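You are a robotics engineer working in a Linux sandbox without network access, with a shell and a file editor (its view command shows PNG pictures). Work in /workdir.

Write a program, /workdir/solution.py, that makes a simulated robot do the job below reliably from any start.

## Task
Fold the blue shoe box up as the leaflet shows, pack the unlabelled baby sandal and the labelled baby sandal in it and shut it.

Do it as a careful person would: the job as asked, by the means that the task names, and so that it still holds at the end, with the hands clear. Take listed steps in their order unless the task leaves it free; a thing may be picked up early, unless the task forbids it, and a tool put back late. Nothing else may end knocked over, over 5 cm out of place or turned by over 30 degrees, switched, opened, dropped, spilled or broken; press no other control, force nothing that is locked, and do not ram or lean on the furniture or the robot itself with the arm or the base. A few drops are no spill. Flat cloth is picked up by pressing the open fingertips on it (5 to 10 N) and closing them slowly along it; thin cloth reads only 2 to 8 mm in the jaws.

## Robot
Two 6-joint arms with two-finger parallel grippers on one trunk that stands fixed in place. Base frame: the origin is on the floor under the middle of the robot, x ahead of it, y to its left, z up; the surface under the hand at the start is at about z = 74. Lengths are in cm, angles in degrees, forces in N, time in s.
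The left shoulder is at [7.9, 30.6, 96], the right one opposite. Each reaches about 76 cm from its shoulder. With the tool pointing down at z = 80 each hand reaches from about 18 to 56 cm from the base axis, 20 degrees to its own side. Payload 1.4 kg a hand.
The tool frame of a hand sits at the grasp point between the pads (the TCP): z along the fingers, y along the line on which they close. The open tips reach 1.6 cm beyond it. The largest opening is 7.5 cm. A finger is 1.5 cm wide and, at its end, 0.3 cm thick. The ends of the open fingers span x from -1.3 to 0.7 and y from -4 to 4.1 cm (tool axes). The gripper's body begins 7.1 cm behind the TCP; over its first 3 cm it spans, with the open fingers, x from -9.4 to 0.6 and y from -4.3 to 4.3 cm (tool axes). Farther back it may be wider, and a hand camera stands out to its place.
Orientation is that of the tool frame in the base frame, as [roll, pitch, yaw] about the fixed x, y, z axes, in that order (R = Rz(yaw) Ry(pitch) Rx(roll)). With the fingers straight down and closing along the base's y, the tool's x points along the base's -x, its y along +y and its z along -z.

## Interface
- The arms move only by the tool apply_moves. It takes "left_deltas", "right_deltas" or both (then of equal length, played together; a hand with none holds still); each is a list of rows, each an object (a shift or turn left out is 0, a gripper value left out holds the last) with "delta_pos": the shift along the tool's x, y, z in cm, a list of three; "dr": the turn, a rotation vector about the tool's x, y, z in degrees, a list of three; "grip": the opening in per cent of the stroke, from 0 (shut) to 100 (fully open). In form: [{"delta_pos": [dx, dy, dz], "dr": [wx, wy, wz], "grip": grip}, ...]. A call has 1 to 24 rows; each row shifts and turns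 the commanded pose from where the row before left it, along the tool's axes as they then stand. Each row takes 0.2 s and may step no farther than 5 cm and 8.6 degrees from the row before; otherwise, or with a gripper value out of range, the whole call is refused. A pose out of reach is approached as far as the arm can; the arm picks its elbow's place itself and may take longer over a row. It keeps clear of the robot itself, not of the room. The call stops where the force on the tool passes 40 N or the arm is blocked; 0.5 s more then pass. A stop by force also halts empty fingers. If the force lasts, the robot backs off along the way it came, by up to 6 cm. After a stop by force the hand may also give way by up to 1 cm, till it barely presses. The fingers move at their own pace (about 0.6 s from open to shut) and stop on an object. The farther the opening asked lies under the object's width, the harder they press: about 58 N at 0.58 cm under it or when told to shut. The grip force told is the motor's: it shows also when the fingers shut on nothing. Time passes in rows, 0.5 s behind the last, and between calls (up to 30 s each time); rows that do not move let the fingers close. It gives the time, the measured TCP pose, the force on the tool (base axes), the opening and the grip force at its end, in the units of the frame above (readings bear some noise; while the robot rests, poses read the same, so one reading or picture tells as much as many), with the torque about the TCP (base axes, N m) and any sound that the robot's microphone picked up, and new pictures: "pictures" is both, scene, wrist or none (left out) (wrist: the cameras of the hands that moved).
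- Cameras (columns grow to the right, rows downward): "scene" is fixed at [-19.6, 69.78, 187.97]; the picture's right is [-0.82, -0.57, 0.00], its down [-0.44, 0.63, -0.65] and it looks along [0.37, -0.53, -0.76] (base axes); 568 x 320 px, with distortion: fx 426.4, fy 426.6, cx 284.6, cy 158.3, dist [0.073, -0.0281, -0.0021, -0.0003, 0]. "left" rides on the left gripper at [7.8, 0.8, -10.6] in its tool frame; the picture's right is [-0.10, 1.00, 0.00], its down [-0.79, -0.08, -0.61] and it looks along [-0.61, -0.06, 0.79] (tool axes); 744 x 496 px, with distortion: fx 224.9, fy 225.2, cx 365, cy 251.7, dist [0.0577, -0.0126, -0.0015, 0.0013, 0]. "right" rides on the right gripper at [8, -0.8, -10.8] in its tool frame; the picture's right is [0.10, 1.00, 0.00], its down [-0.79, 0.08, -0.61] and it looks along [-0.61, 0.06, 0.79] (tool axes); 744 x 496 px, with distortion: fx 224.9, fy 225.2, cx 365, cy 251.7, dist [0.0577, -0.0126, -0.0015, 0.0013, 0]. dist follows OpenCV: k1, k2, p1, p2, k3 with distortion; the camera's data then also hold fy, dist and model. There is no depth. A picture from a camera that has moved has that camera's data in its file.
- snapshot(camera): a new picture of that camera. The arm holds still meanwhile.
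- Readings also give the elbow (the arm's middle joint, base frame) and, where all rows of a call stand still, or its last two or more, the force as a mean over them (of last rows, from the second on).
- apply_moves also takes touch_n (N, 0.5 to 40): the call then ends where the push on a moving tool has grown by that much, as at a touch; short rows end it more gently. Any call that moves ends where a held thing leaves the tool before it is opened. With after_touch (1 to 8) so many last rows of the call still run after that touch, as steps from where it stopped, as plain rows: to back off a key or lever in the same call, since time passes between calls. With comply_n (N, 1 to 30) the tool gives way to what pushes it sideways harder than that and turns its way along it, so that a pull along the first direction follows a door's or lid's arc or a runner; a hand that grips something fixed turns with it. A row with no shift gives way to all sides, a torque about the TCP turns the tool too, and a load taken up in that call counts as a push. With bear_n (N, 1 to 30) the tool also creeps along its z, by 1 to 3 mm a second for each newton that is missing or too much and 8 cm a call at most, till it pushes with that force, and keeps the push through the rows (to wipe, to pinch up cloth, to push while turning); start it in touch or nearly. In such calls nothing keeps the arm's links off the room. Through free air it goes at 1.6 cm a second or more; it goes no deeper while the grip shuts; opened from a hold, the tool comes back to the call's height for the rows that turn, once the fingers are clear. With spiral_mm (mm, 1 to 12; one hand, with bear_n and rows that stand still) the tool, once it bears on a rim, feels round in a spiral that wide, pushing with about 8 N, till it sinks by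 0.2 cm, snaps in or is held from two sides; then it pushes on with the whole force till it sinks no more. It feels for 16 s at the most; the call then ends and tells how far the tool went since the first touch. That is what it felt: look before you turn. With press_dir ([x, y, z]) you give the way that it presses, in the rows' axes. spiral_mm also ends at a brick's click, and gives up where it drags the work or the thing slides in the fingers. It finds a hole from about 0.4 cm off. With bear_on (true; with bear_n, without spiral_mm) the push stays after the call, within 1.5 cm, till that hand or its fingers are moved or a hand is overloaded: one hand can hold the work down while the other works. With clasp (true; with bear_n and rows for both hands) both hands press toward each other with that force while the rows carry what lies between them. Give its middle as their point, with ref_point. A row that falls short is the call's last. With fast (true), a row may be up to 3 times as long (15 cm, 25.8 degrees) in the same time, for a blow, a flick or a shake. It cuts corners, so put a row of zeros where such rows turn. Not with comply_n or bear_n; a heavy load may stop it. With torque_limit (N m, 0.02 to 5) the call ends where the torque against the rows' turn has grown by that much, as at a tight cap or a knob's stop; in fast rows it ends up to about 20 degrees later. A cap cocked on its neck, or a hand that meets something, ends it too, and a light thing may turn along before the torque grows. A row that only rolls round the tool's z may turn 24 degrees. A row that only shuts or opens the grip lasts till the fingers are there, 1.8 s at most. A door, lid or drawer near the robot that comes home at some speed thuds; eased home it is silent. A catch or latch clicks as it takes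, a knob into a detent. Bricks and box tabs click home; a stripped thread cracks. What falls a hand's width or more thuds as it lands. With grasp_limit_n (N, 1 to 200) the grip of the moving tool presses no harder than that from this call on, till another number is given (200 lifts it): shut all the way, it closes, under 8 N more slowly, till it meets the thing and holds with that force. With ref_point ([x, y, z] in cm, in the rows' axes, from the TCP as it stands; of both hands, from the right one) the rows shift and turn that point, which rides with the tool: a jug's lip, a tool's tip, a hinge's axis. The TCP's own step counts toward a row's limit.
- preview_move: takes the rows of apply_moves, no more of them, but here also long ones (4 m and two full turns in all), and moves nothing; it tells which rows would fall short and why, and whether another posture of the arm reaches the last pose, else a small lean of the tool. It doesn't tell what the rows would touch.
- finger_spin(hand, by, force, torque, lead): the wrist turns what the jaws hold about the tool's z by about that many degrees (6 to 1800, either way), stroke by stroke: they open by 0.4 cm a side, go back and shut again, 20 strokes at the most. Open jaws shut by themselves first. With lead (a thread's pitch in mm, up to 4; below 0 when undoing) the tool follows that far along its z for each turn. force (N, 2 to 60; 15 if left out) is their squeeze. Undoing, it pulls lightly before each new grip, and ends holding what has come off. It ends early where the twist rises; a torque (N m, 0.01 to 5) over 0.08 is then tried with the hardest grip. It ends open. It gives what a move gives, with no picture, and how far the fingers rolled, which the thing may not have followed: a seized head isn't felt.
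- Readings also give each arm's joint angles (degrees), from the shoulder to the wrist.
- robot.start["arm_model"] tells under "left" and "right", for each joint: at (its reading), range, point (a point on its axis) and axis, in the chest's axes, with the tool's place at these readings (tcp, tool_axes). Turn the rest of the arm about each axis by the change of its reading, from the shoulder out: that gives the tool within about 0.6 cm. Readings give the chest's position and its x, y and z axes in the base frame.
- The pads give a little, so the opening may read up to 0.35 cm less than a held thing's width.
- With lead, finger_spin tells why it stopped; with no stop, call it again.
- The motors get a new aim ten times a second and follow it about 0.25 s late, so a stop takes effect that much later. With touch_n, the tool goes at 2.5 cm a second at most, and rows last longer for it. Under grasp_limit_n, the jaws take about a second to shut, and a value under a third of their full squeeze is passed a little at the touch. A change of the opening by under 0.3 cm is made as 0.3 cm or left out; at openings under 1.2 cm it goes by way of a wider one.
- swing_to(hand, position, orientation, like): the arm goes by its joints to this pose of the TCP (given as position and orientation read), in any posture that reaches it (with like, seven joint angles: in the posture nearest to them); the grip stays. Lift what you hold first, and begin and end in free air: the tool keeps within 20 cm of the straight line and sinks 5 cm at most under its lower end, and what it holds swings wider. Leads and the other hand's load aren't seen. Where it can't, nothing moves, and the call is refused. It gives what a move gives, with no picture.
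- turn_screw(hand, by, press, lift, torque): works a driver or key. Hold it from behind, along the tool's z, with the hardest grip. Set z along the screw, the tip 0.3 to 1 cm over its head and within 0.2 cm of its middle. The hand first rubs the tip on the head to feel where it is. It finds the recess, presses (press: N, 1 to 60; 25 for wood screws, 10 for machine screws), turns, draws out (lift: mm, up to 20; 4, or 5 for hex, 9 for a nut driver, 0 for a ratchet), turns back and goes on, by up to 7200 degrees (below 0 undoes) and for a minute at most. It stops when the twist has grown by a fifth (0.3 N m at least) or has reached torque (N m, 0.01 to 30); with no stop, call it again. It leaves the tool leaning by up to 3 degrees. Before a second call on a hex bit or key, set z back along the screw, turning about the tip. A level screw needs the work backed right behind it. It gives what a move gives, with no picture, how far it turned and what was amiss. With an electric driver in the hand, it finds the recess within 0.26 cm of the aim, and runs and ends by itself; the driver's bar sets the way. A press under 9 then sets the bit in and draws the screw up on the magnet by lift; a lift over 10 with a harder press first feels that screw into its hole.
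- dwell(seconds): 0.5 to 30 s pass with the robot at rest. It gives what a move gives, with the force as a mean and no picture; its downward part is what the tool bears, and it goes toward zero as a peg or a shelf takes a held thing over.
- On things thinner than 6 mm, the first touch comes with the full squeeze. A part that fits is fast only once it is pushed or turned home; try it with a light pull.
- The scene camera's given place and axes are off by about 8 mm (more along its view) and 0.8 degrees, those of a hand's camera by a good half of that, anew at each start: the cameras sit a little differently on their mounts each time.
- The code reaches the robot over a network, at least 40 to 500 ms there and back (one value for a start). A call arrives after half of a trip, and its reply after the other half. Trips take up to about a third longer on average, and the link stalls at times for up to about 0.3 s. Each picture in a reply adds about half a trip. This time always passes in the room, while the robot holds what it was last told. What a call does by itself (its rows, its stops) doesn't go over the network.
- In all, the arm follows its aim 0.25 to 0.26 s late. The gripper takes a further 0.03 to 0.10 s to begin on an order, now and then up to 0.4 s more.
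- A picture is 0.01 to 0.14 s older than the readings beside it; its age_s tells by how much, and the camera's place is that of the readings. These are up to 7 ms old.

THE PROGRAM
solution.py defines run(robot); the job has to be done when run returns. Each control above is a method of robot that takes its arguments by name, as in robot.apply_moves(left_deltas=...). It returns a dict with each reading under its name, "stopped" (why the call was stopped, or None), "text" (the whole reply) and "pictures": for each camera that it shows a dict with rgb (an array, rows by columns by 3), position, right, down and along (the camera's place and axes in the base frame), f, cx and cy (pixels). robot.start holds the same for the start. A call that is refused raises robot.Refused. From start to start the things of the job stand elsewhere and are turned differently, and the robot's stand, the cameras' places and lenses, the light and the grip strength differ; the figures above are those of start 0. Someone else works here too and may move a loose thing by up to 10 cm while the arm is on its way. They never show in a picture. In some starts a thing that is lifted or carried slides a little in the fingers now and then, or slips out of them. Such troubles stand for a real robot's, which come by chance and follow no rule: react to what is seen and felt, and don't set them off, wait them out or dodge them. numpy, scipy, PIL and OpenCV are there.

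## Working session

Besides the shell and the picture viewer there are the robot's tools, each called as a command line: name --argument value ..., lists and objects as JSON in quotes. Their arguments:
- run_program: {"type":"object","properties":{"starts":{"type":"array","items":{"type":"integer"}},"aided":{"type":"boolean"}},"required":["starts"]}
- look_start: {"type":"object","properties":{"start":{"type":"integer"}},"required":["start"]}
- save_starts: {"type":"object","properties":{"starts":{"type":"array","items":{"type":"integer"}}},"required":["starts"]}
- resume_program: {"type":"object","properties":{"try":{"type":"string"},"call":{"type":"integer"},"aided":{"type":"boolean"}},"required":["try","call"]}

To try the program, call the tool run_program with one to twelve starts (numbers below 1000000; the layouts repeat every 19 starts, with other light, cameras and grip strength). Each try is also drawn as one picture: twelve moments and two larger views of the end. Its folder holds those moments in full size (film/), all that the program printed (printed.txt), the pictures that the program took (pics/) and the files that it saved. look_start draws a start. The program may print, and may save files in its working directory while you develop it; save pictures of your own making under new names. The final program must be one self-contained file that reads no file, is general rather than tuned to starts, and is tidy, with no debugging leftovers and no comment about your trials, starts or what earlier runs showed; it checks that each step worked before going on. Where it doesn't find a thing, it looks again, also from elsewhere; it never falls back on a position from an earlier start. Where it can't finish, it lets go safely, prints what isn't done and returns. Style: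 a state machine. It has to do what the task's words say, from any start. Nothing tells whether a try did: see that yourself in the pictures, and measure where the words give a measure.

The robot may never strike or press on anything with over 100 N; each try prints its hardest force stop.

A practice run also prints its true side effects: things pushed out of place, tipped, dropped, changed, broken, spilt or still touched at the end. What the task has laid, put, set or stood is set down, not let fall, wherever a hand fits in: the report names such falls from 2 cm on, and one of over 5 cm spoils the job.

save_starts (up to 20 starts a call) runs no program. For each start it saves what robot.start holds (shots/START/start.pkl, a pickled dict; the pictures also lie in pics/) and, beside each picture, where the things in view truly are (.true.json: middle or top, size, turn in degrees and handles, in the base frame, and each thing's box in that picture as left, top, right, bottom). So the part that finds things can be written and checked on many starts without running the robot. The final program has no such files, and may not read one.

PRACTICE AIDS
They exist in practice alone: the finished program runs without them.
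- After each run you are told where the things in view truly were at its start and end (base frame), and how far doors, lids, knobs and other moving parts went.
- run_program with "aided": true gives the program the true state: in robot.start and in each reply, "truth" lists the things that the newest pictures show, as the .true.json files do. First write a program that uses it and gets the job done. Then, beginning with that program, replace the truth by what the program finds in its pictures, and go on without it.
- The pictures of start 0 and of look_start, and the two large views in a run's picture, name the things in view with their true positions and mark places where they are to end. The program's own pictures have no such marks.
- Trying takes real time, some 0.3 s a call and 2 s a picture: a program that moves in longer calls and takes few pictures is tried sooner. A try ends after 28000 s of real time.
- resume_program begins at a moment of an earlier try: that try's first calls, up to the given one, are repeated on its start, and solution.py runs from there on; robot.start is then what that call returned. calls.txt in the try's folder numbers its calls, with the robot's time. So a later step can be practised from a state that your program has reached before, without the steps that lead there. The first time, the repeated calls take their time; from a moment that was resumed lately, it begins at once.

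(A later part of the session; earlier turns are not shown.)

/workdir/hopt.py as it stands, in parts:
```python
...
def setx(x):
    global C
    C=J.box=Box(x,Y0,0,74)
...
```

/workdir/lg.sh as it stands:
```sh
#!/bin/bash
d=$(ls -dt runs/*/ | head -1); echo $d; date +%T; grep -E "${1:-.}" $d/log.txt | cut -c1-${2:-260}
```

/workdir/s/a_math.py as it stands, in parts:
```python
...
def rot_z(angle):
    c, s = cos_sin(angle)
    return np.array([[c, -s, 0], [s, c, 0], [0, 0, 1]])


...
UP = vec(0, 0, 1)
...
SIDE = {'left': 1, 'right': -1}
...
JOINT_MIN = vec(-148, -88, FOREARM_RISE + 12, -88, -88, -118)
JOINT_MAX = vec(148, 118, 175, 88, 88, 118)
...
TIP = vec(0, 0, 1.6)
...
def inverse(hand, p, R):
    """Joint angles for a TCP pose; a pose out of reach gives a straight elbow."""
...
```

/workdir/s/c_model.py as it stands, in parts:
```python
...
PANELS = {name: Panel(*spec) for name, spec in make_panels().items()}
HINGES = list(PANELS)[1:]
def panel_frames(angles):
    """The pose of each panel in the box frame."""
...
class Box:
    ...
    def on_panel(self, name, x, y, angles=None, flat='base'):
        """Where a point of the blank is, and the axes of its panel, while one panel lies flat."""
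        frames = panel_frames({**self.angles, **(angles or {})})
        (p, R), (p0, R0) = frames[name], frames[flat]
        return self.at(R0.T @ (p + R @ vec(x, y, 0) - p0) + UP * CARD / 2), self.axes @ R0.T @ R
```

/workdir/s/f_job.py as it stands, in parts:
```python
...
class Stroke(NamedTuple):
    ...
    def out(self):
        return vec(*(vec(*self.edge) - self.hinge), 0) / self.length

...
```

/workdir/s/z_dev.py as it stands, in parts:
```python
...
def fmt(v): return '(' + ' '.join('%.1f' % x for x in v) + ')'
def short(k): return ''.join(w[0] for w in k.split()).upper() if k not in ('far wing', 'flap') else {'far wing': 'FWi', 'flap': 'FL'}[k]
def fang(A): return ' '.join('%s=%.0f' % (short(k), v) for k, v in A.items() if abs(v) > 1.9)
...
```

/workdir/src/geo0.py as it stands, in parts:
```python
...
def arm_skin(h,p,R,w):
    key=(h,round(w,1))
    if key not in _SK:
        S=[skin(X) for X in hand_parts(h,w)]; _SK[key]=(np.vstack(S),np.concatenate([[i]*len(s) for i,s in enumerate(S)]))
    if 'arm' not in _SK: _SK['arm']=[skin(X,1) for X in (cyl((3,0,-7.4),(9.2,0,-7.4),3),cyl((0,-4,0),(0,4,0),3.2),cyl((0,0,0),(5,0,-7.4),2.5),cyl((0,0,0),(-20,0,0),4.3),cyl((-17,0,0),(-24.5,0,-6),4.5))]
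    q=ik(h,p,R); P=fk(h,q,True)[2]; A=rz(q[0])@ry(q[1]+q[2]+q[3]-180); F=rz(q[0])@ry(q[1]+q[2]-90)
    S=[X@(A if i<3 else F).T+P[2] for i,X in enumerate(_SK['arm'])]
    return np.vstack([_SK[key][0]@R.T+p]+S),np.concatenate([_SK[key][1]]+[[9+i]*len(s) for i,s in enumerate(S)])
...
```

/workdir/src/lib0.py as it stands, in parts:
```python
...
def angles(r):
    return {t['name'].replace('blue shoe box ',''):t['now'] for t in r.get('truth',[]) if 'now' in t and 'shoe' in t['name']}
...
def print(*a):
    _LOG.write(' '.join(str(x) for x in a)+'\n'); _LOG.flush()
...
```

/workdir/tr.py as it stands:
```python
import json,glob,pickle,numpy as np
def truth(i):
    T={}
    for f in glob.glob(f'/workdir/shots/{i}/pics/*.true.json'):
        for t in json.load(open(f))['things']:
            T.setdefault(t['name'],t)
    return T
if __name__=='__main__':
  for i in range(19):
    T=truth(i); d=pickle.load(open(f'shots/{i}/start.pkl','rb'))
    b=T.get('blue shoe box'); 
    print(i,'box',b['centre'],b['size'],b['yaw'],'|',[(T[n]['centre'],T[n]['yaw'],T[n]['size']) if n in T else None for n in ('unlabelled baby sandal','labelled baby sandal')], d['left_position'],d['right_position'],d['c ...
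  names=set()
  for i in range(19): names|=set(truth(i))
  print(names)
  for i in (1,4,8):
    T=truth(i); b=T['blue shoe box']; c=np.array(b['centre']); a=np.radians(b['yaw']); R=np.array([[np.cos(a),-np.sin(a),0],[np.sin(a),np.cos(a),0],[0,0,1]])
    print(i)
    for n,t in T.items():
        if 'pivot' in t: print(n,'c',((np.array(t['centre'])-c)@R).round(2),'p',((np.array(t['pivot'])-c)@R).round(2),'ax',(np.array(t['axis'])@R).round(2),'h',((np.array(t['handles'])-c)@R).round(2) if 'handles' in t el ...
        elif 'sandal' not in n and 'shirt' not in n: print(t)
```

```bash
cd /workdir && ./lg.sh '##|!!|CHECK|look' 220 | cut -c1-170 | head -50
```

```text
runs/051_start15/
04:29:39
## z3.0 f1 g3.0 t0 {} 477.4 tip (-1.1 -7.9 2.8) lag (0.3 -0.2 0.1) w 2.9 (38.0 -12.6 -2.0 0.0) IW=88 NFE=90 WT=67 FW=89 FFE=90 NS=88 NBE=86 FBE=88 FS=88
## z3.5 f0 g3.0 t-20 {} 479.4 tip (-3.9 -7.7 3.4) lag (-1.5 -0.4 0.1) w 2.9 (38.0 -12.6 -2.0 0.0) IW=90 NFE=90 WT=64 FW=89 FFE=90 NS=88 NBE=86 FBE=88 FS=88
## z3.5 f0 g1.5 t-20 {} 481.7 tip (-4.2 -8.3 3.3) lag (-1.2 0.2 0.2) w 1.36 (38.0 -12.6 -2.0 0.0) IW=105 NFE=90 WT=68 FW=90 FFE=90 NS=88 NBE=86 FBE=88 FS=88
## z2.7 f0 g1.5 t-20 {} 483.2 tip (-4.4 -8.3 3.1) lag (-1.0 0.2 -0.4) w 1.36 (38.0 -12.6 -2.0 0.0) IW=106 NFE=90 WT=67 FW=90 FFE=90 NS=88 NBE=86 FBE=88 FS=88
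## z2.0 f2 g1.5 t-20 {} 485.1 tip (-4.6 -8.3 2.4) lag (-0.4 0.2 -0.9) w 1.36 (38.0 -12.6 -2.0 0.0) IW=106 NFE=90 WT=68 FW=90 FFE=90 NS=88 NBE=86 FBE=88 FS=88
## z1.7 f8 g1.5 t-20 {} 486.6 tip (-4.3 -8.3 2.2) lag (0.5 0.3 -2.4) w 1.36 (38.0 -12.6 -2.0 0.0) IW=101 NFE=90 WT=73 FW=90 FFE=90 NS=88 NBE=86 FBE=88 FS=88
## z1.7 f14 g1.5 t-20 {} 488.2 tip (-4.3 -8.3 2.1) lag (1.6 0.3 -3.7) w 1.36 (38.0 -12.6 -2.0 0.0) IW=101 NFE=90 WT=73 FW=90 FFE=90 NS=88 NBE=86 FBE=88 FS=88
## z1.7 f14 g0.0 t-20 {'grasp_limit_n': 20} 489.8 tip (-4.3 -8.5 2.1) lag (1.6 0.5 -3.7) w 1.1 (38.0 -12.6 -2.0 0.0) IW=105 NFE=90 WT=71 FW=90 FFE=90 NS=88 NBE=86 FBE=88 
## z1.7 f14 g0.0 t-20 {'grasp_limit_n': 40} 491.4 tip (-4.3 -8.6 2.1) lag (1.6 0.6 -3.6) w 0.76 (38.0 -12.6 -2.0 0.0) IW=108 NFE=90 WT=72 FW=90 FFE=90 NS=89 NBE=86 FBE=88
## z1.7 f14 g0.0 t-20 {'grasp_limit_n': 6} 493.0 tip (-4.3 -8.6 2.0) lag (1.6 0.6 -3.6) w 0.8 (38.0 -12.6 -2.0 0.0) IW=106 NFE=90 WT=74 FW=90 FFE=90 NS=89 NBE=86 FBE=88 F
## z1.7 f24 g0.0 t-20 {'grasp_limit_n': 6} 494.5 tip (-4.1 -8.6 1.8) lag (3.4 0.7 -5.5) w 0.8 (38.0 -12.6 -2.0 0.0) IW=100 NFE=90 WT=81 FW=90 FFE=90 NS=89 NBE=86 FBE=88 F
!! KEY 496.3 heard click, click
!! TEXT 496.3 heard: click, click
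## z1.7 f24 g2.0 t-20 {'grasp_limit_n': 200} 496.3 tip (-3.8 -8.9 1.5) lag (3.1 1.0 -5.2) w 1.96 (38.0 -12.6 -2.0 0.0) IW=90 NFE=90 WT=89 FW=90 FFE=90 NS=89 NBE=86 FBE=88
## z1.7 f10 g2.0 t-20 {} 497.9 tip (-4.0 -8.8 1.7) lag (0.6 0.8 -2.4) w 1.98 (38.1 -12.6 -2.0 0.0) IW=90 NFE=90 WT=90 FW=90 FFE=90 NS=89 NBE=86 FBE=88 FS=89
## z3.0 f0 g4.0 t-20 {} 499.4 tip (-5.5 -8.2 2.7) lag (0.1 0.2 0.3) w 3.98 (38.1 -12.6 -2.0 0.0) IW=90 NFE=90 WT=90 FW=90 FFE=90 NS=89 NBE=86 FBE=88 FS=89
## z9.0 f0 g4.0 t-10 {} 501.2 tip (-5.1 -7.9 8.8) lag (-0.3 -0.1 0.2) w 3.98 (38.1 -12.6 -2.0 0.0) IW=90 NFE=90 WT=90 FW=90 FFE=90 NS=89 NBE=86 FBE=88 FS=89
## end 501.2 (38.1 -12.6 -2.0 0.0) IW=90 NFE=90 WT=90 FW=90 FFE=90 NS=89 NBE=86 FBE=88 FS=89
## released 509.9 (38.1 -12.6 -2.0 0.0) IW=90 NFE=90 WT=90 FW=90 FFE=90 NS=89 NBE=86 FBE=88 FS=89
CHECKPOINT latched 509.9
look 28 r 514.1 (115, 0.55) off (-0.1 -0.5 -1.2) box (38.2 -13.0 -1.2) err (0.1 -0.4 0.8)  | dA FW=3 FS=3
## top 2 517.1 tip (0.1 -8.7 7.2) lag (-0.5 -0.3 -0.8) w 7.48 (38.1 -12.6 -2.0 0.0) IW=90 NFE=90 WT=90 FW=90 FFE=90 NS=89 NBE=86 FBE=88 FS=89
## top 6 518.7 tip (0.1 -8.8 7.2) lag (-1.1 -0.6 -1.5) w 7.48 (38.1 -12.6 -2.0 0.0) IW=90 NFE=90 WT=90 FW=90 FFE=90 NS=89 NBE=86 FBE=88 FS=89
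## top 10 520.3 tip (0.0 -8.8 7.1) lag (-1.8 -1.1 -2.2) w 7.48 (38.1 -12.6 -2.0 0.0) IW=90 NFE=90 WT=90 FW=90 FFE=90 NS=89 NBE=86 FBE=88 FS=89
## top 16 521.9 tip (-0.0 -8.7 7.1) lag (-2.8 -1.7 -3.1) w 7.48 (38.1 -12.6 -2.0 0.0) IW=90 NFE=90 WT=90 FW=90 FFE=90 NS=89 NBE=86 FBE=88 FS=89
## top 22 523.5 tip (-0.2 -8.7 6.9) lag (-3.7 -2.4 -3.9) w 7.46 (38.1 -12.6 -2.0 0.0) IW=90 NFE=90 WT=90 FW=90 FFE=90 NS=89 NBE=86 FBE=88 FS=89
## top 28 525.0 tip (-0.4 -8.9 6.6) lag (-4.7 -2.9 -4.5) w 7.46 (38.1 -12.6 -2.0 0.0) IW=90 NFE=90 WT=90 FW=90 FFE=90 NS=89 NBE=86 FBE=88 FS=89
## off 527.2 tip (0.1 -8.6 11.5) lag (-0.1 -0.2 0.3) w 7.48 (38.0 -12.6 -2.0 0.0) IW=90 NFE=90 WT=90 FW=90 FFE=90 NS=89 NBE=86 FBE=88 FS=89
look 29 l 535.8 (196, 0.92) off (-0.2 0.7 0.5) box (37.5 -12.8 -1.6) err (-0.5 -0.2 0.4)  | dA NFE=-3 WT=-2 FW=4 FFE=-3 NS=4 FS=3
CHECKPOINT front 535.8
```

```bash
cd /workdir && cat dev.py hopt.py h3.py; cat src/geo0.py | head -70; ls src
```

```text
def _load(*names):
    for f in names: exec(open(f'/workdir/src/{f}.py').read().split('\n_LOG=')[0],globals())
_load('lib0','cam0','fit0')
from scipy.optimize import least_squares
from tr import truth
YAW=[16.11,20.29,162.32,18.34,29.19,9.3,-27.7,25.69,35.79,-7.92,31.99,13.72,-8.57,-8.93,-3.43,2.29,23.7,-27.79,24.37]
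exec(open('/workdir/src/geo0.py').read())
# offline search for holder poses
import sys,glob,numpy as np,itertools
import dev as D
from scipy.spatial import cKDTree
for f in sorted(glob.glob('s/[a-f]_*.py')): exec(open(f).read())
J=Job.__new__(Job); XS=(39,40); Y0=-12.5
def setx(x):
    global C
    C=J.box=Box(x,Y0,0,74)
setx(37.5)
def skins(hand,p,R,pt,w,F=None):
    q=inverse(hand,p-R@pt,R); a=D.arm_skin(hand,p-R@pt,R,w)
    if F is None: return a,a,q
    q=q+joint_give(hand,q,pt,F); return a,D.arm_skin(hand,*forward(hand,q),w),q
def cloud(hand,stops):
    S=[skins(hand,*s) for s in stops]; Q=np.array([s[2] for s in S])
    m=np.minimum(Q-JOINT_MIN,JOINT_MAX-Q).min(0); body=min(X[(I<9)&(X[:,2]<84.5),0].min() if ((I<9)&(X[:,2]<84.5)).any() else 99 for (X,I),_,_ in S)
    return dict(info='m%.0f(j%d) body%.1f'%(m.min(),m.argmin(),body),true=cKDTree(np.vstack([s[0][0] for s in S])[::2]),cmd=cKDTree(np.vstack([s[1][0] for s in S])[::2]),link=cKDTree(np.vstack([s[1][0][s[1][1]>=9] for s in S])))
def card(states):
    out=[]
    for A in states:
        F=panel_frames({**C.angles,**A}); p0,R0=F[A['flat']] if 'flat' in A else F['base']
        for n,(p,R) in F.items():
            P=PANELS[n]; g=np.array([[x,y,0] for x in np.arange(-15.3,15.4,.6) for y in np.arange(-23,39,.6)]); g=np.vstack([g[(g@P.normals.T<=P.limits).all(1)],P.rim])
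            X=(g@R.T+p-p0)@R0; out.append(X[X[:,2]>1.5]+C.origin)
    return np.vstack(out)
def look_stop(s):
    h,way,ln=J.arc(s); ab=h+way(0)*(s.length-2)+10*UP; return [(ab,within_reach(s.hand,ab,ln(0)),TIP,7.5)]
def pry_cloud(s,turn=.2,top=35):
    h,way,ln=J.arc(s)
    return cloud(s.hand,look_stop(s)+[(h+way(a)*(s.length+g),ln(-a*turn),s.pad(),0,-way(a)*f) for a,g,f in ((0,1,0),(3,0,5),(12,0,5),(24,0,5),(top,0,4),(top,0,0))])
def crease_cloud(s):
    h,way,ln=J.arc(s); L=s.length; R=ln(5)
    return cloud(s.hand,look_stop(s)+[(h+way(a)*r,R,s.pad(w),w,-way(0)*f) for a,r,w,f in ((0,L+1.3,7.5,0),(20,L-1,7.5,6.5),(45,L-1.5,7.5,6.5),(75,4.5,3,3.5),(105,4.5,3,3.5),(140,4.5,3,3),(66,10,3,0))])
def lift_cloud(s,top=42):
    h,way,ln=J.arc(s)
    return cloud(s.hand,[(h+way(a)*s.length+UP*z,ln(-a/6),TIP,w) for a,z,w in ((0,11,5),(0,4,5),(15,4,0),(30,4,0),(top,4,0))])
def search(hand,make,states,xs,ys,heads,tilts=(0,10,20),leans=(-20,-10,0,10,20),show=2,force=22):
    res={}; infos=[]
    for X0 in XS:
        setx(X0); T=make(); K=cKDTree(card(states)); infos.append(T['info'])
        for key in (itertools.product(xs,ys,heads,tilts,leans) if X0==XS[0] else sorted(res,key=lambda k:-res[k][0][0])[:40]):
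            x,y,h,t,l=key; p=C.at(x,y,.17); R=within_reach(hand,p,facing(h,t,l)); mq=min(joint_margin(inverse(hand,p+z*UP-R@TIP,R)) for z in (0,6))
            if mq<5: continue
            (X,I),(Xc,_),q=skins(hand,p,R,TIP,0,-force*UP); X=X[::3]; I=I[::3]; Xc=Xc[::3]
            if X[(I<9)&(X[:,2]<84.5),0].min()<18.5 or joint_margin(q)<3 or Xc[(I<9)&(Xc[:,2]<85.5),0].min()<18.7: continue
            d=lambda T,X:min(T.query(X,distance_upper_bound=6)[0].min(),6)
            g=d(T['true'],X); c=min(d(T['link'],Xc),d(T['cmd'],Xc[I>=9]),d(T['link'],X),d(T['cmd'],X[I>=9])); k=d(K,X)
            low=X[(I!=0)&(I!=2),2].min()-74
            res.setdefault(key,[]).append((min(g,4,c)+min(k,2.5)+min(low,2)-.02*np.hypot(t,l),g,c,k,mq))
    print('  ',*infos)
    for key in sorted((k for k in res if len(res[k])==len(XS)),key=lambda k:-min(r[0] for r in res[k]))[:show]: print('     Hold',hand,key,'hand %.1f cmd %.1f card %.1f margin %.0f'%tuple(np.min(res[key],0)[1:]))
sw=lambda n,base={}:[{**base,n:a} for a in (30,60,90,110,135)]
tl=lambda n,base={}:[{**base,n:a,'flat':n} for a in (20,42)]
LH=(-110,-90,-70,-50,-30,-10,10,30,60); RH=tuple(-x for x in LH)
def go(s,cl,states,xs,ys,**k):
    print(cl.__name__,tuple(s)); h=OTHER[s.hand]; search(h,lambda:cl(s),states,xs,ys,LH if h=='left' else RH,**k)

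def pinch_cloud(a):
    pin,states,flat,base=a; C.angles.update(base); P=[J.grasp(pin,s,flat) for s in states]; p,R=P[0]
    return cloud(pin.hand,[(p+8*UP,within_reach(pin.hand,p+8*UP,R),TIP,5),(p,R,TIP,5)]+[(p,R,TIP,0) for p,R in P])
from hopt import *
S={'near side':75,'far side':75,**{n:80 for n in HINGES if 'ear' in n.split()}}
def cl():
    s=Stroke('right',(0,-9.05),(0,-22.8),-90,15); h,way,ln=J.arc(s); push=5.5
    st=look_stop(s)+[(h+way(a)*(s.length+g),ln(-a/5),s.pad(),0,-way(a)*f) for a,g,f in ((0,1,0),(3,0,push),(12,0,push),(24,0,push),(37,0,push),(37,0,0))]
    for y,z,l in ((-9,11,10),(-4.5,10,5),(-3.5,7,0),(-5,3,0)): st.append((C.at(-1,y,z),facing(0,0,l),TIP+vec(0,2.6,0),5.2,vec(0,3,-3)))
    return cloud('right',st)
search('left',cl,[S],(-3,0,3),(3,5,6.5),(-110,-90,-70,-50,-30,-10,10,30,60,90),tilts=(0,10,20,30),leans=(-30,-20,-10,0,10),show=8)
from scipy.spatial import ConvexHull
def boxpts(x,y,z): return np.array([[a,b,c] for a in x for b in y for c in z],float)
def cyl(a,b,r,n=10):
    a,b=V(*a),V(*b); d=unit(b-a); u=unit(np.cross(d,[.3,.5,.8])); v=np.cross(d,u)
    return np.array([e+r*(np.cos(t)*u+np.sin(t)*v) for e in (a,b) for t in np.arange(n)*2*np.pi/n])
def finger_parts(w):
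    out=[]
    for s in (1,-1):
        lower=[(.6,0,1.6),(-.7,0,1.6),(.6,.3,1.6),(-.7,.3,1.6),(.6,0,-3.2),(.6,1.7,-3.2),(-4.8,0,-3.2),(-4.8,1.7,-3.2)]
        upper=[(.6,0,-3.2),(.6,1.7,-3.2),(-4.8,0,-3.2),(-4.8,1.7,-3.2),(.6,0,-6.3),(.6,2.5,-6.3),(-9.6,0,-6.3),(-9.6,2.5,-6.3),(-9.6,0,-5.7),(-9.6,2.5,-5.7)]
        out+=[(np.array(P)+V(0,w/2,0))*V(1,s,1) for P in (lower,upper)]
    return out
def hand_parts(h,w):
    k=SIDE[h]
    return finger_parts(w)+[boxpts((-9.6,.6),(-4.5,4.5),(-8,-6.3)),cyl((-4.4,0,-8),(-4.4,0,-19.5),3),boxpts((-9.2,-7),(-2.5,2.5),(-10,-8)),
        boxpts((-2,9),(.8*k-.4,.8*k+.4),(-12.2,-11.4)),boxpts((7,11.5),(.8*k-2.3,.8*k+2.3),(-14,-9.5))]
def arm_parts(h,p,R,w):
    q=ik(h,p,R); P=fk(h,q,True)[2]; A=rz(q[0])@ry(q[1]+q[2]+q[3]-180)
    return [X@R.T+p for X in hand_parts(h,w)]+[cyl(P[3]+A@V(3,0,0),P[3]+A@V(8.5,0,0),2.9),cyl(P[2]-A@V(0,4,0),P[2]+A@V(0,4,0),3.2),cyl(P[2],P[3]+A@V(5,0,0),2.5),cyl(P[1],P[2],3)]
def draw_parts(im,c,parts,col=(0,255,255),sc=1):
    for X in parts:
        H=ConvexHull(X)
        for i,(s,nb) in enumerate(zip(H.simplices,H.neighbors)):
            for k in range(3):
                if H.equations[i,:3]@H.equations[nb[k],:3]<.999:
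                    a,b=X[s[(k+1)%3]],X[s[(k+2)%3]]; P=a+np.linspace(0,1,8)[:,None]*(b-a)
                    if ((P-c['p'])@c['R'][:,2]).min()>1: cv2.polylines(im,[np.round((project(c,P)+.5)*sc-.5).astype(np.int32)],False,col,1,cv2.LINE_AA)
from scipy.spatial import cKDTree
def skin(X,step=.7):
    H=ConvexHull(X); out=[]
    for s in H.simplices:
        a,b,c=X[s]; n=int(max(np.linalg.norm(b-a),np.linalg.norm(c-a),np.linalg.norm(c-b))/step)+1
        out+=[a+(b-a)*i/n+(c-a)*j/n for i in range(n+1) for j in range(n+1-i)]
    out=np.array(out); return out[np.unique(np.round(out/step*1.5),axis=0,return_index=True)[1]]
_SK={}
PART=['f1lo','f1up','f2lo','f2up','plate','cyl','bump','stalk','cam','phi','q5','link','fore','elbow']
def arm_skin(h,p,R,w):
    key=(h,round(w,1))
    if key not in _SK:
        S=[skin(X) for X in hand_parts(h,w)]; _SK[key]=(np.vstack(S),np.concatenate([[i]*len(s) for i,s in enumerate(S)]))
    if 'arm' not in _SK: _SK['arm']=[skin(X,1) for X in (cyl((3,0,-7.4),(9.2,0,-7.4),3),cyl((0,-4,0),(0,4,0),3.2),cyl((0,0,0),(5,0,-7.4),2.5),cyl((0,0,0),(-20,0,0),4.3),cyl((-17,0,0),(-24.5,0,-6),4.5))]
    q=ik(h,p,R); P=fk(h,q,True)[2]; A=rz(q[0])@ry(q[1]+q[2]+q[3]-180); F=rz(q[0])@ry(q[1]+q[2]-90)
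    S=[X@(A if i<3 else F).T+P[2] for i,X in enumerate(_SK['arm'])]
    return np.vstack([_SK[key][0]@R.T+p]+S),np.concatenate([_SK[key][1]]+[[9+i]*len(s) for i,s in enumerate(S)])
def gap(a,b):
    d,j=cKDTree(a[0]).query(b[0],distance_upper_bound=9); i=d.argmin()
    return (round(d[i],1),PART[a[1][j[i]]],PART[b[1][i]]) if d[i]<9 else (9,'','')
cal0.py
cam0.py
e1.py
e2.py
e3.py
e4.py
e5.py
fit0.py
geo0.py
lib0.py
```

```bash
cd /workdir && cat > p1.py <<'E'
from hopt import *
setx(39.5)
TRAY={n:90 for n in HINGES if n.split()[-1] in('side','ear') or n in('front wall','wall top','inner wall')}
C.angles.update(TRAY)
G={n:(lambda g:np.vstack([g[(g@P.normals.T<=P.limits).all(1)],P.rim]))(np.array([[x,y,0] for x in np.arange(-15.3,15.4,.7) for y in np.arange(-23,39,.7)])) for n,P in PANELS.items()}
def gpose(panel,x,y,way,face,state,flat='base'):
    p,R=C.on_panel(panel,x,y,state,flat); z=rot_z(way)[:,0]; yy=UP*face
    return p,R@np.column_stack([np.cross(yy,z),yy,z])
def margin(hand,poses):
    Q=np.array([inverse(hand,p-R@TIP,R) for p,R in poses]); m=np.minimum(Q-JOINT_MIN,JOINT_MAX-Q).min(0)
    return m.min(),m.argmin(),Q
def clear(hand,panel,pose,state,w=0,flat='base'):
    p,R=pose; X,I=D.arm_skin(hand,p-R@TIP,R,w); F=panel_frames({**C.angles,**state}); p0,R0=F[flat]
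    names=[n for n in F if n!=panel]; P=[(G[n]@F[n][1].T+F[n][0]-p0)@R0+C.origin for n in names]; own=np.repeat(names,[len(x) for x in P])
    d,j=cKDTree(np.vstack(P)).query(X,distance_upper_bound=5); i=d.argmin()
    low=(I<9)&(X[:,2]<85)
    return (round(min(d[i],5),1),own[j[i]] if d[i]<5 else '',D.PART[I[i]]),X[:,2].min()-74,X[low,0].min(initial=99)
if __name__=='__main__':
  for hand in ('left','right'):
    for name,sx in (('near wing',-1),('far wing',1)):
        res=[]
        for way in range(-120,31,10):
            for face in (1,-1):
                for b0 in range(20,91,10):
                  for db in (0,-15,15):
                    for lid in (0,):
                        W=way if sx<0 else 180-way
                        S=[{'back wall':b0+db*a/147,name:a,'lid':lid} for a in (0,30,60,90,120,147)]
                        P=[gpose(name,sx*12.2,28.8,W,face,s) for s in S]; p,R=P[0]
                        m,k,Q=margin(hand,P+[(p-6*R[:,2],R),(P[3][0]-5*P[3][1][:,2],P[3][1])])
                        if m>4 and abs(np.diff(Q[:6],axis=0)).max()<60: res.append((m,k,way,face,b0,db,P,S))
        res.sort(key=lambda r:-r[0]); print(hand,name,len(res)); n=0
        for m,k,way,face,b0,db,P,S in res[:150]:
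            c=[clear(hand,name,p,s) for p,s in zip(P,S)]
            if min(x[1] for x in c)>1.5 and min(x[2] for x in c)>18.5 and min(x[0][0] for x in c[:5])>0.6:
                print('  m%.0f j%d way %d face %d b %d%+d'%(m,k,way,face,b0,db),[(float(x[0][0]),str(x[0][1]),x[0][2]) for x in c if x[0][0]<1.3]); n+=1
                if n>9: break
E
python3 p1.py
```

```text
left near wing 10
  m9 j5 way -60 face 1 b 60-15 [(0.5, 'flap', 'plate')]
  m6 j5 way -70 face 1 b 70-15 [(0.2, 'flap', 'plate')]
  m5 j2 way -60 face 1 b 50+0 [(0.5, 'flap', 'plate')]
  m5 j2 way -60 face 1 b 50-15 [(0.5, 'flap', 'plate')]
  m5 j5 way -80 face 1 b 80-15 [(0.2, 'flap', 'plate')]
left far wing 3
  m7 j5 way -90 face -1 b 50+15 [(1.1, 'flap', 'cam'), (1.1, 'flap', 'cam'), (0.8, 'flap', 'plate'), (0.1, 'flap', 'plate')]
right near wing 2
right far wing 0
```

```bash
cd /workdir && cat > p2.py <<'E'
from p1 import *
import hopt
for name,sx,way,face,b0,db in (('near wing',-1,-60,1,60,-15),('near wing',-1,-90,1,50,0),('near wing',-1,-90,-1,50,0),('far wing',1,-90,-1,50,15),('far wing',1,-90,1,50,0),('far wing',1,-90,-1,80,0)):
    W=way if sx<0 else 180-way
    S=[{'back wall':b0+db*a/147,name:a} for a in (0,50,100,147)]
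    P=[gpose(name,sx*12.2,28.8,W,face,s) for s in S]
    print(name,way,face,b0); print(margin('left',P)[2].round())
for x,y,yaw in ((39.5,-12.5,0),(39.5,-5,0),(39.5,-20,0),(35,-12.5,0),(39.5,-12.5,20),(39.5,-12.5,-20),(39.5,-12.5,-40),(39.5,-5,-30),(39.5,5,-30),(36,0,-60),(36,0,-90),(36,15,-90),(42,-12.5,40),(42,-22,40),(45,-12,60)):
  C.origin[:2]=x,y; C.yaw=yaw; o=[]
  for name,sx in (('near wing',-1),('far wing',1)):
    res=[]
    for hand in SIDE:
        for way in range(-100,-29,10):
            for face in (1,-1):
                for b0 in range(20,91,10):
                  for db in (0,-15,15):
                        W=way if sx<0 else 180-way
                        S=[{'back wall':b0+db*a/147,name:a} for a in (0,50,100,147)]
                        P=[gpose(name,sx*12.2,28.8,W,face,s) for s in S]; p,R=P[0]
                        m,k,Q=margin(hand,P+[(p-6*R[:,2],R)])
                        if abs(np.diff(Q[:4],axis=0)).max()<90: res.append((round(m),int(k),hand[0],way,face,b0,db))
    o.append(max(res))
  print(x,y,yaw,o)
E
python3 p2.py
```

```text
near wing -60 1 60
[[ -69.  -25.  155.   12.   18. -109.]
 [ -63.   -2.  121.   43.   12.  -63.]
 [ -43.   19.   93.   65.  -11.  -38.]
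 [ -24.   38.   79.   79.  -34.  -24.]]
near wing -90 1 50
[[ -31.  -24.  151.   29.  -33. -142.]
 [ -38.  -15.  136.   31.  -30.  -85.]
 [ -32.   -0.  120.   36.  -33.  -41.]
 [ -22.   11.  114.   38.  -36.   -5.]]
near wing -90 -1 50
[[-21.  -2. 134.  31. -37.  26.]
 [-20.  -2. 135.  31. -37.  76.]
 [-21.  -3. 136.  30. -37. 126.]
 [-21.  -4. 136.  30. -37. 174.]]
far wing -90 -1 50
[[ -11.   51.   57.   63.  -39.   14.]
 [ -21.   47.   52.   67.  -32.  -25.]
 [ -30.   34.   69.   61.  -26.  -67.]
 [ -33.   23.   87.   56.  -21. -111.]]
far wing -90 1 50
[[ -13.   30.   93.   46.  -39. -163.]
 [ -13.   30.   93.   46.  -39.  146.]
 [ -12.   31.   92.   47.  -39.   96.]
 [ -12.   32.   91.   47.  -39.   49.]]
far wing -90 -1 80
[[ -29.   66.   14.   95.   -9.   30.]
 [ -36.   66.   14.   95.   -8.  -13.]
 [ -42.   64.   14.   96.   -7.  -57.]
 [ -44.   41.   54.   78.   -7. -103.]]
39.5 -12.5 0 [(18, 4, 'l', -80, -1, 20, -15), (6, 5, 'l', -100, -1, 60, 15)]
39.5 -5 0 [(19, 5, 'l', -80, -1, 20, 0), (-2, 3, 'l', -100, -1, 70, 15)]
39.5 -20 0 [(10, 5, 'l', -60, 1, 50, -15), (10, 5, 'l', -90, -1, 40, 15)]
35 -12.5 0 [(16, 2, 'l', -80, -1, 20, -15), (10, 5, 'l', -100, -1, 60, 15)]
39.5 -12.5 20 [(40, 2, 'l', -70, 1, 60, -15), (35, 5, 'l', -80, -1, 40, 15)]
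39.5 -12.5 -20 [(7, 3, 'r', -60, -1, 90, 15), (-12, 2, 'l', -90, -1, 80, 0)]
39.5 -12.5 -40 [(-19, 3, 'r', -70, -1, 90, 15), (-13, 3, 'l', -90, -1, 90, 15)]
39.5 -5 -30 [(-4, 3, 'l', -90, -1, 70, -15), (-14, 3, 'r', -100, 1, 90, 15)]
39.5 5 -30 [(-1, 3, 'l', -90, -1, 80, -15), (-13, 3, 'r', -100, 1, 90, 15)]
36 0 -60 [(-2, 5, 'l', -80, -1, 90, 0), (-20, 3, 'r', -80, 1, 90, 15)]
36 0 -90 [(7, 5, 'l', -60, -1, 90, 15), (7, 5, 'r', -60, 1, 90, 15)]
36 15 -90 [(-3, 3, 'l', -80, -1, 90, 15), (-2, 3, 'l', -100, 1, 90, 15)]
42 -12.5 40 [(50, 5, 'l', -100, 1, 60, 0), (51, 3, 'l', -100, -1, 60, 0)]
42 -22 40 [(52, 5, 'l', -90, 1, 50, 0), (49, 5, 'l', -80, -1, 50, 0)]
45 -12 60 [(38, 5, 'l', -80, 1, 40, 15), (39, 5, 'l', -70, -1, 60, -15)]
```

```bash
cd /workdir && cat > p3.py <<'E'
from p1 import *
def show(hand,name,res,n=5,k=5):
    res.sort(key=lambda r:-r[0])
    for m,j,key,P,S in res[:300]:
        c=[clear(hand,name,p,s,7.5 if i==0 else 0) for i,(p,s) in enumerate(zip(P,S))]
        if min(x[1] for x in c)>1.0 and min(x[2] for x in c)>18.5 and min(x[0][0] for x in c[:k])>0.8:
            print('  m%.0f j%d'%(m,j),key,'z%.1f'%min(x[1] for x in c),[(i,float(x[0][0]),str(x[0][1]),x[0][2]) for i,x in enumerate(c) if x[0][0]<1.3]); n-=1
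            if n==0: break
for x,y,yaw in ((39.5,-12.5,15),(39.5,-12.5,25),(42,-15,25),(42,-15,35)):
    C.origin[:2]=x,y; C.yaw=yaw; C.angles.update({'near wing':0,'far wing':0})
    for name,sx in (('near wing',-1),('far wing',1)):
        res=[]; print(x,y,yaw,name)
        for way in range(-100,-49,10):
            for face in (1,-1):
                for b0 in range(30,71,10):
                    W=way if sx<0 else 180-way
                    S=[{'back wall':b0,name:a} for a in (0,30,60,90,120,147)]
                    if sx<0: S=[{'back wall':b} for b in (20,88)]+S
                    P=[gpose(name,sx*12.2,28.8,W,face,s) for s in S]; p,R=P[0]
                    m,k,Q=margin('left',P+[(p-6*R[:,2],R)])
                    if m>3: res.append((m,k,(way,face,b0),P,S))
        show('left',name,res,3,-1); C.angles[name]=85
    res=[]; print(x,y,yaw,'flap')
    for way in range(-180,1,15):
        for face in (1,-1):
            for b0,b1 in ((50,50),(50,35),(65,35),(65,25)):
                fx=-np.cos(np.radians(way))*5
                S=[{'back wall':b0+(b1-b0)*a/125,'flap':a} for a in (0,30,60,90,110,125)]
                P=[gpose('flap',fx,36.3,way,face,s) for s in S]; p,R=P[0]
                m,k,Q=margin('left',P+[(p-6*R[:,2],R)])
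                if m>-5: res.append((m,k,(way,face,b0,b1),P,S))
    show('left','flap',res,3,6)
E
python3 p3.py
```

```text
39.5 -12.5 15 near wing
39.5 -12.5 15 far wing
39.5 -12.5 15 flap
39.5 -12.5 25 near wing
39.5 -12.5 25 far wing
39.5 -12.5 25 flap
42 -15 25 near wing
42 -15 25 far wing
42 -15 25 flap
42 -15 35 near wing
42 -15 35 far wing
42 -15 35 flap
```

```bash
cd /workdir && python3 - <<'E'
s=open('p3.py').read()
a=s.index('def show'); b=s.index('for x,y,yaw in')
s=s[:a]+'''def show(hand,name,res,n=5,k=5):
    res.sort(key=lambda r:-r[0]); out=[]
    for m,j,key,P,S in res[:25]:
        c=[clear(hand,name,p,s,7.5 if i==0 else 0) for i,(p,s) in enumerate(zip(P,S))]
        z=min(x[1] for x in c); b=min(x[2] for x in c); g=min(x[0][0] for x in c[:k])
        out.append((min(m,15)/10+min(g,1.5)+min(z,1.5)+min(b-18.5,0),'  m%.0f j%d %s z%.1f body %.0f %s'%(m,j,key,z,b,' '.join('%d:%.1f/%s/%s'%(i,*x[0]) for i,x in enumerate(c) if x[0][0]<1.3))))
    for o in sorted(out)[::-1][:n]: print(o[1])
'''+s[b:]
open('p3.py','w').write(s)
E
python3 p3.py
```

```text
39.5 -12.5 15 near wing
39.5 -12.5 15 far wing
  m23 j5 (-80, -1, 40) z9.6 body 44 0:0.2/flap/plate 1:0.1/lid/f1lo 2:0.3/flap/plate 5:0.2/flap/plate
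  m21 j2 (-80, -1, 30) z6.4 body 43 0:0.2/flap/plate 1:0.1/flap/f1lo 2:0.6/flap/plate 5:0.2/flap/plate
  m20 j5 (-90, -1, 50) z12.6 body 99 0:0.3/flap/plate 1:0.1/flap/f1up 2:0.1/flap/plate 4:0.9/flap/plate 5:0.1/flap/plate
39.5 -12.5 15 flap
  m-2 j3 (-60, 1, 65, 25) z9.0 body 18 3:0.8/near wing/f1lo 4:0.3/near wing/f1lo 5:0.5/near wing/f1lo
  m5 j3 (-45, 1, 65, 25) z7.4 body 15 
  m-5 j3 (-30, 1, 65, 35) z7.1 body 15 
39.5 -12.5 25 near wing
  m5 j3 (-60, 1, 60) z1.5 body -4 
  m5 j3 (-60, 1, 50) z1.5 body -4 
  m5 j3 (-60, 1, 40) z1.5 body -4 
39.5 -12.5 25 far wing
  m36 j5 (-90, -1, 50) z12.6 body 99 0:0.1/flap/plate 1:0.1/flap/f1up 2:0.2/flap/f1up 3:1.1/flap/plate 5:0.5/flap/f2up
  m36 j3 (-90, -1, 60) z15.2 body 99 0:0.1/flap/f2lo 1:0.1/flap/f1up 2:0.1/flap/f1up 3:0.4/flap/plate 5:0.1/flap/plate
  m31 j5 (-100, -1, 50) z12.5 body 99 0:0.1/flap/plate 1:0.1/lid/f1lo 2:0.1/flap/plate 3:0.2/flap/plate 4:0.6/flap/plate 5:0.1/flap/f2up
39.5 -12.5 25 flap
  m-4 j3 (-30, 1, 65, 25) z4.9 body 10 
42 -15 25 near wing
42 -15 25 far wing
  m37 j5 (-90, -1, 50) z12.6 body 99 0:0.1/flap/plate 1:0.1/flap/f1up 2:0.2/flap/f1up 3:1.1/flap/plate 5:0.5/flap/f2up
  m35 j3 (-90, -1, 60) z15.2 body 99 0:0.1/flap/f2lo 1:0.1/flap/f1up 2:0.1/flap/f1up 3:0.4/flap/plate 5:0.1/flap/plate
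  m33 j5 (-100, -1, 50) z12.5 body 99 0:0.1/flap/plate 1:0.1/lid/f1lo 2:0.1/flap/plate 3:0.2/flap/plate 4:0.6/flap/plate 5:0.1/flap/f2up
42 -15 25 flap
42 -15 35 near wing
42 -15 35 far wing
  m48 j2 (-80, -1, 50) z12.5 body 99 0:0.1/flap/f2up 1:0.1/flap/f1lo 2:0.2/flap/plate 4:0.5/near wing/f2lo 5:0.1/near wing/f1lo
  m43 j2 (-90, -1, 50) z12.6 body 99 0:0.1/flap/plate 1:0.1/flap/f1lo 2:0.2/flap/plate 3:1.2/flap/plate 4:0.5/near wing/f2lo 5:0.1/near wing/f1lo
  m39 j2 (-100, -1, 50) z12.5 body 99 0:0.1/flap/plate 1:0.1/flap/f1lo 2:0.1/flap/f1up 3:0.2/flap/plate 4:0.2/near wing/f2lo 5:0.1/near wing/f1lo
42 -15 35 flap
```

```bash
cd /workdir && sed -i 's/-p0)@R0+C.origin for n in names/-p0)@R0@C.axes.T+C.origin for n in names/' p1.py && sed -i "/if sx<0: S=/d; s/((39.5,-12.5,15),(39.5,-12.5,25),(42,-15,25),(42,-15,35))/((39.5,-12.5,0),(39.5,-12.5,10),(39.5,-12.5,20),(42,-18,10),(42,-18,25))/" p3.py && python3 p3.py
```

```text
39.5 -12.5 0 near wing
39.5 -12.5 0 far wing
39.5 -12.5 0 flap
  m12 j3 (-60, -1, 65, 25) z11.2 body 99 
  m19 j4 (-45, -1, 65, 25) z10.4 body 19 4:0.5/near wing/f2up 5:0.1/near wing/f2up
  m8 j4 (-30, -1, 65, 35) z11.9 body 99 3:0.8/near wing/f2lo 4:0.2/near wing/f2lo 5:0.2/near wing/f1up
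39.5 -12.5 10 near wing
  m18 j3 (-70, 1, 60) z14.9 body 99 5:0.2/flap/plate
  m16 j3 (-80, 1, 70) z17.1 body 99 5:0.2/flap/plate
  m14 j5 (-80, 1, 60) z15.1 body 99 5:0.2/flap/plate
39.5 -12.5 10 far wing
  m13 j3 (-80, -1, 40) z9.6 body 46 5:0.1/flap/plate
  m12 j3 (-80, -1, 30) z6.4 body 46 5:0.1/flap/plate
  m16 j5 (-90, -1, 60) z15.2 body 99 0:1.1/flap/cam 1:1.1/flap/cam 4:0.8/flap/plate 5:0.1/flap/plate
39.5 -12.5 10 flap
  m2 j5 (-60, 1, 65, 25) z9.0 body 20 3:0.8/near wing/f1up 4:0.1/near wing/f1lo 5:0.1/near wing/f1up
  m9 j5 (-45, 1, 65, 25) z7.4 body 17 3:0.4/near wing/f1lo 4:0.0/near wing/f1up 5:0.1/near wing/f2up
  m4 j3 (-30, 1, 65, 35) z7.2 body 18 3:0.3/near wing/f1lo 4:0.1/near wing/f1up 5:0.1/near wing/f1lo
39.5 -12.5 20 near wing
  m34 j5 (-80, 1, 60) z15.1 body 99 5:0.2/flap/plate
  m27 j2 (-60, 1, 50) z12.3 body 99 5:0.5/flap/plate
  m23 j3 (-70, 1, 60) z14.9 body 99 5:0.2/flap/plate
39.5 -12.5 20 far wing
  m29 j2 (-80, -1, 40) z9.6 body 41 5:0.1/flap/plate
  m28 j3 (-80, -1, 50) z12.5 body 99 5:0.1/flap/plate
  m16 j3 (-80, -1, 60) z15.1 body 99 5:0.1/flap/plate
39.5 -12.5 20 flap
  m-2 j3 (-45, 1, 65, 25) z7.3 body 14 3:0.4/near wing/f1lo 4:0.0/near wing/f1up 5:0.1/near wing/f2up
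  m3 j3 (-30, 1, 65, 25) z4.9 body 11 3:0.3/near wing/f1lo 4:0.1/near wing/f1up 5:0.1/near wing/f1lo
42 -18 10 near wing
  m19 j5 (-70, 1, 50) z12.4 body 99 5:0.2/flap/plate
  m14 j5 (-80, 1, 60) z15.1 body 99 5:0.2/flap/plate
  m12 j5 (-80, 1, 50) z12.5 body 99 5:0.2/flap/plate
42 -18 10 far wing
  m22 j3 (-80, -1, 30) z6.4 body 49 5:0.1/flap/plate
  m16 j3 (-80, -1, 40) z9.6 body 49 5:0.1/flap/plate
  m18 j5 (-90, -1, 50) z12.6 body 99 0:1.1/flap/cam 1:1.1/flap/cam 4:0.8/flap/plate 5:0.0/flap/plate
42 -18 10 flap
  m10 j5 (-30, 1, 65, 25) z5.6 body 18 3:0.3/near wing/f1lo 4:0.1/near wing/f1up 5:0.1/near wing/f1lo
  m4 j3 (-45, 1, 65, 25) z7.4 body 20 3:0.4/near wing/f1lo 4:0.0/near wing/f1up 5:0.1/near wing/f2up
  m2 j5 (-15, 1, 65, 35) z5.9 body 19 1:1.2/near wing/f1lo 2:0.7/near wing/f1lo 3:0.2/near wing/f1lo 4:0.1/near wing/f1lo 5:0.1/near wing/f2lo
42 -18 25 near wing
  m40 j3 (-70, 1, 50) z12.4 body 99 5:0.2/flap/plate
  m36 j2 (-80, 1, 50) z12.5 body 99 5:0.2/flap/plate
  m34 j3 (-80, 1, 60) z15.1 body 99 5:0.2/flap/plate
42 -18 25 far wing
  m40 j3 (-80, -1, 50) z12.5 body 99 5:0.1/flap/plate
  m36 j2 (-80, -1, 40) z9.6 body 40 5:0.1/flap/plate
  m35 j3 (-70, -1, 40) z9.5 body 41 5:0.1/flap/plate
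42 -18 25 flap
```

```bash
cd /workdir && cat > p4.py <<'E'
exec(open('p3.py').read().split('for x,y,yaw in')[0])
for x,y,yaw in ((39.5,-12.5,-15),(39.5,-12.5,0),(39.5,-12.5,10),(39.5,-12.5,20)):
    C.origin[:2]=x,y; C.yaw=yaw; C.angles.update({'near wing':0,'far wing':0})
    for name in ('flap','near wing'):
        res=[]; print(x,y,yaw,name)
        for way in range(-120,1,15):
            for face in (1,-1):
                pt=(-np.cos(np.radians(way))*5,36.3) if name=='flap' else (-12.2,28.8)
                S=[{'back wall':b} for b in (22,40,55,70,90)]
                P=[gpose(name,*pt,way,face,s) for s in S]; p,R=P[0]
                m,k,Q=margin('left',P+[(p-6*R[:,2],R)])
                if m>-5: res.append((m,k,(way,face),P,S))
        show('left',name,res,2,6)
for x,y,yaw in ((39.5,-12.5,-10),(39.5,-12.5,-20),(39.5,-12.5,-30),(39.5,-8,-30)):
    C.origin[:2]=x,y; C.yaw=yaw; C.angles.update({'near wing':85,'far wing':85})
    res=[]; print(x,y,yaw,'flap')
    for way in range(-120,1,15):
        for face in (1,-1):
            for b0,b1 in ((50,50),(50,35),(60,30)):
                fx=-np.cos(np.radians(way))*5
                S=[{'back wall':b0+(b1-b0)*a/125,'flap':a} for a in (0,30,60,90,110,125)]
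                P=[gpose('flap',fx,36.3,way,face,s) for s in S]; p,R=P[0]
                m,k,Q=margin('left',P+[(p-6*R[:,2],R)])
                if m>-5: res.append((m,k,(way,face,b0,b1),P,S))
    show('left','flap',res,3,6)
E
python3 p4.py
```

```text
39.5 -12.5 -15 flap
  m17 j4 (-60, -1) z6.4 body 31 
  m15 j4 (-45, -1) z6.3 body 27 
39.5 -12.5 -15 near wing
  m17 j4 (-60, -1) z3.6 body 19 
  m20 j4 (-75, -1) z3.7 body 23 0:0.2/flap/plate 1:0.1/flap/f1up 2:0.1/flap/f1up 3:0.1/flap/f1up 4:0.1/flap/f1up
39.5 -12.5 0 flap
  m13 j3 (-60, -1) z6.4 body 19 
  m9 j2 (-45, -1) z6.3 body 17 
39.5 -12.5 0 near wing
  m8 j3 (-90, -1) z3.7 body 16 0:0.1/flap/cyl 1:0.1/flap/cyl 2:0.1/flap/plate 3:0.1/flap/plate 4:0.1/flap/plate
  m17 j2 (-75, -1) z3.7 body 12 0:0.2/flap/plate 1:0.1/flap/f1up 2:0.1/flap/f1up 3:0.1/flap/f1up 4:0.1/flap/f1up
39.5 -12.5 10 flap
  m5 j3 (-60, -1) z6.4 body 12 
39.5 -12.5 10 near wing
  m-2 j3 (-105, -1) z3.4 body 12 0:0.1/flap/bump 1:0.1/flap/f1up 2:0.1/flap/plate 3:0.0/flap/plate 4:0.0/flap/plate
  m7 j3 (-90, -1) z3.7 body 9 0:0.1/flap/cyl 1:0.1/flap/cyl 2:0.1/flap/plate 3:0.1/flap/plate 4:0.1/flap/plate
39.5 -12.5 20 flap
  m1 j2 (-30, 1) z2.7 body 2 
39.5 -12.5 20 near wing
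  m-5 j3 (-120, -1) z2.3 body 9 0:0.0/flap/cyl 1:0.1/flap/cyl 2:0.1/flap/plate 3:0.0/flap/plate 4:0.0/flap/plate
  m2 j3 (-105, -1) z3.4 body 6 0:0.1/flap/bump 1:0.1/flap/f1up 2:0.1/flap/plate 3:0.0/flap/plate 4:0.0/flap/plate
39.5 -12.5 -10 flap
  m20 j4 (-60, -1, 60, 30) z12.1 body 99 
  m11 j3 (-60, -1, 50, 35) z12.9 body 99 
  m21 j4 (-30, -1, 60, 30) z10.2 body 22 3:0.8/near wing/f2lo 4:0.2/near wing/f2lo 5:0.2/near wing/f1up
39.5 -12.5 -20 flap
  m21 j4 (-60, -1, 60, 30) z12.1 body 99 
  m16 j4 (-60, -1, 50, 35) z12.9 body 99 
  m3 j3 (-75, -1, 60, 30) z12.5 body 99 
39.5 -12.5 -30 flap
  m23 j3 (-60, -1, 60, 30) z12.1 body 99 
  m20 j3 (-60, -1, 50, 35) z12.9 body 99 
  m7 j4 (-60, -1, 50, 50) z14.8 body 99 
39.5 -8 -30 flap
  m19 j3 (-60, -1, 60, 30) z12.1 body 99 
  m12 j3 (-60, -1, 50, 35) z12.9 body 99 
  m11 j4 (-60, -1, 50, 50) z14.8 body 99 
```

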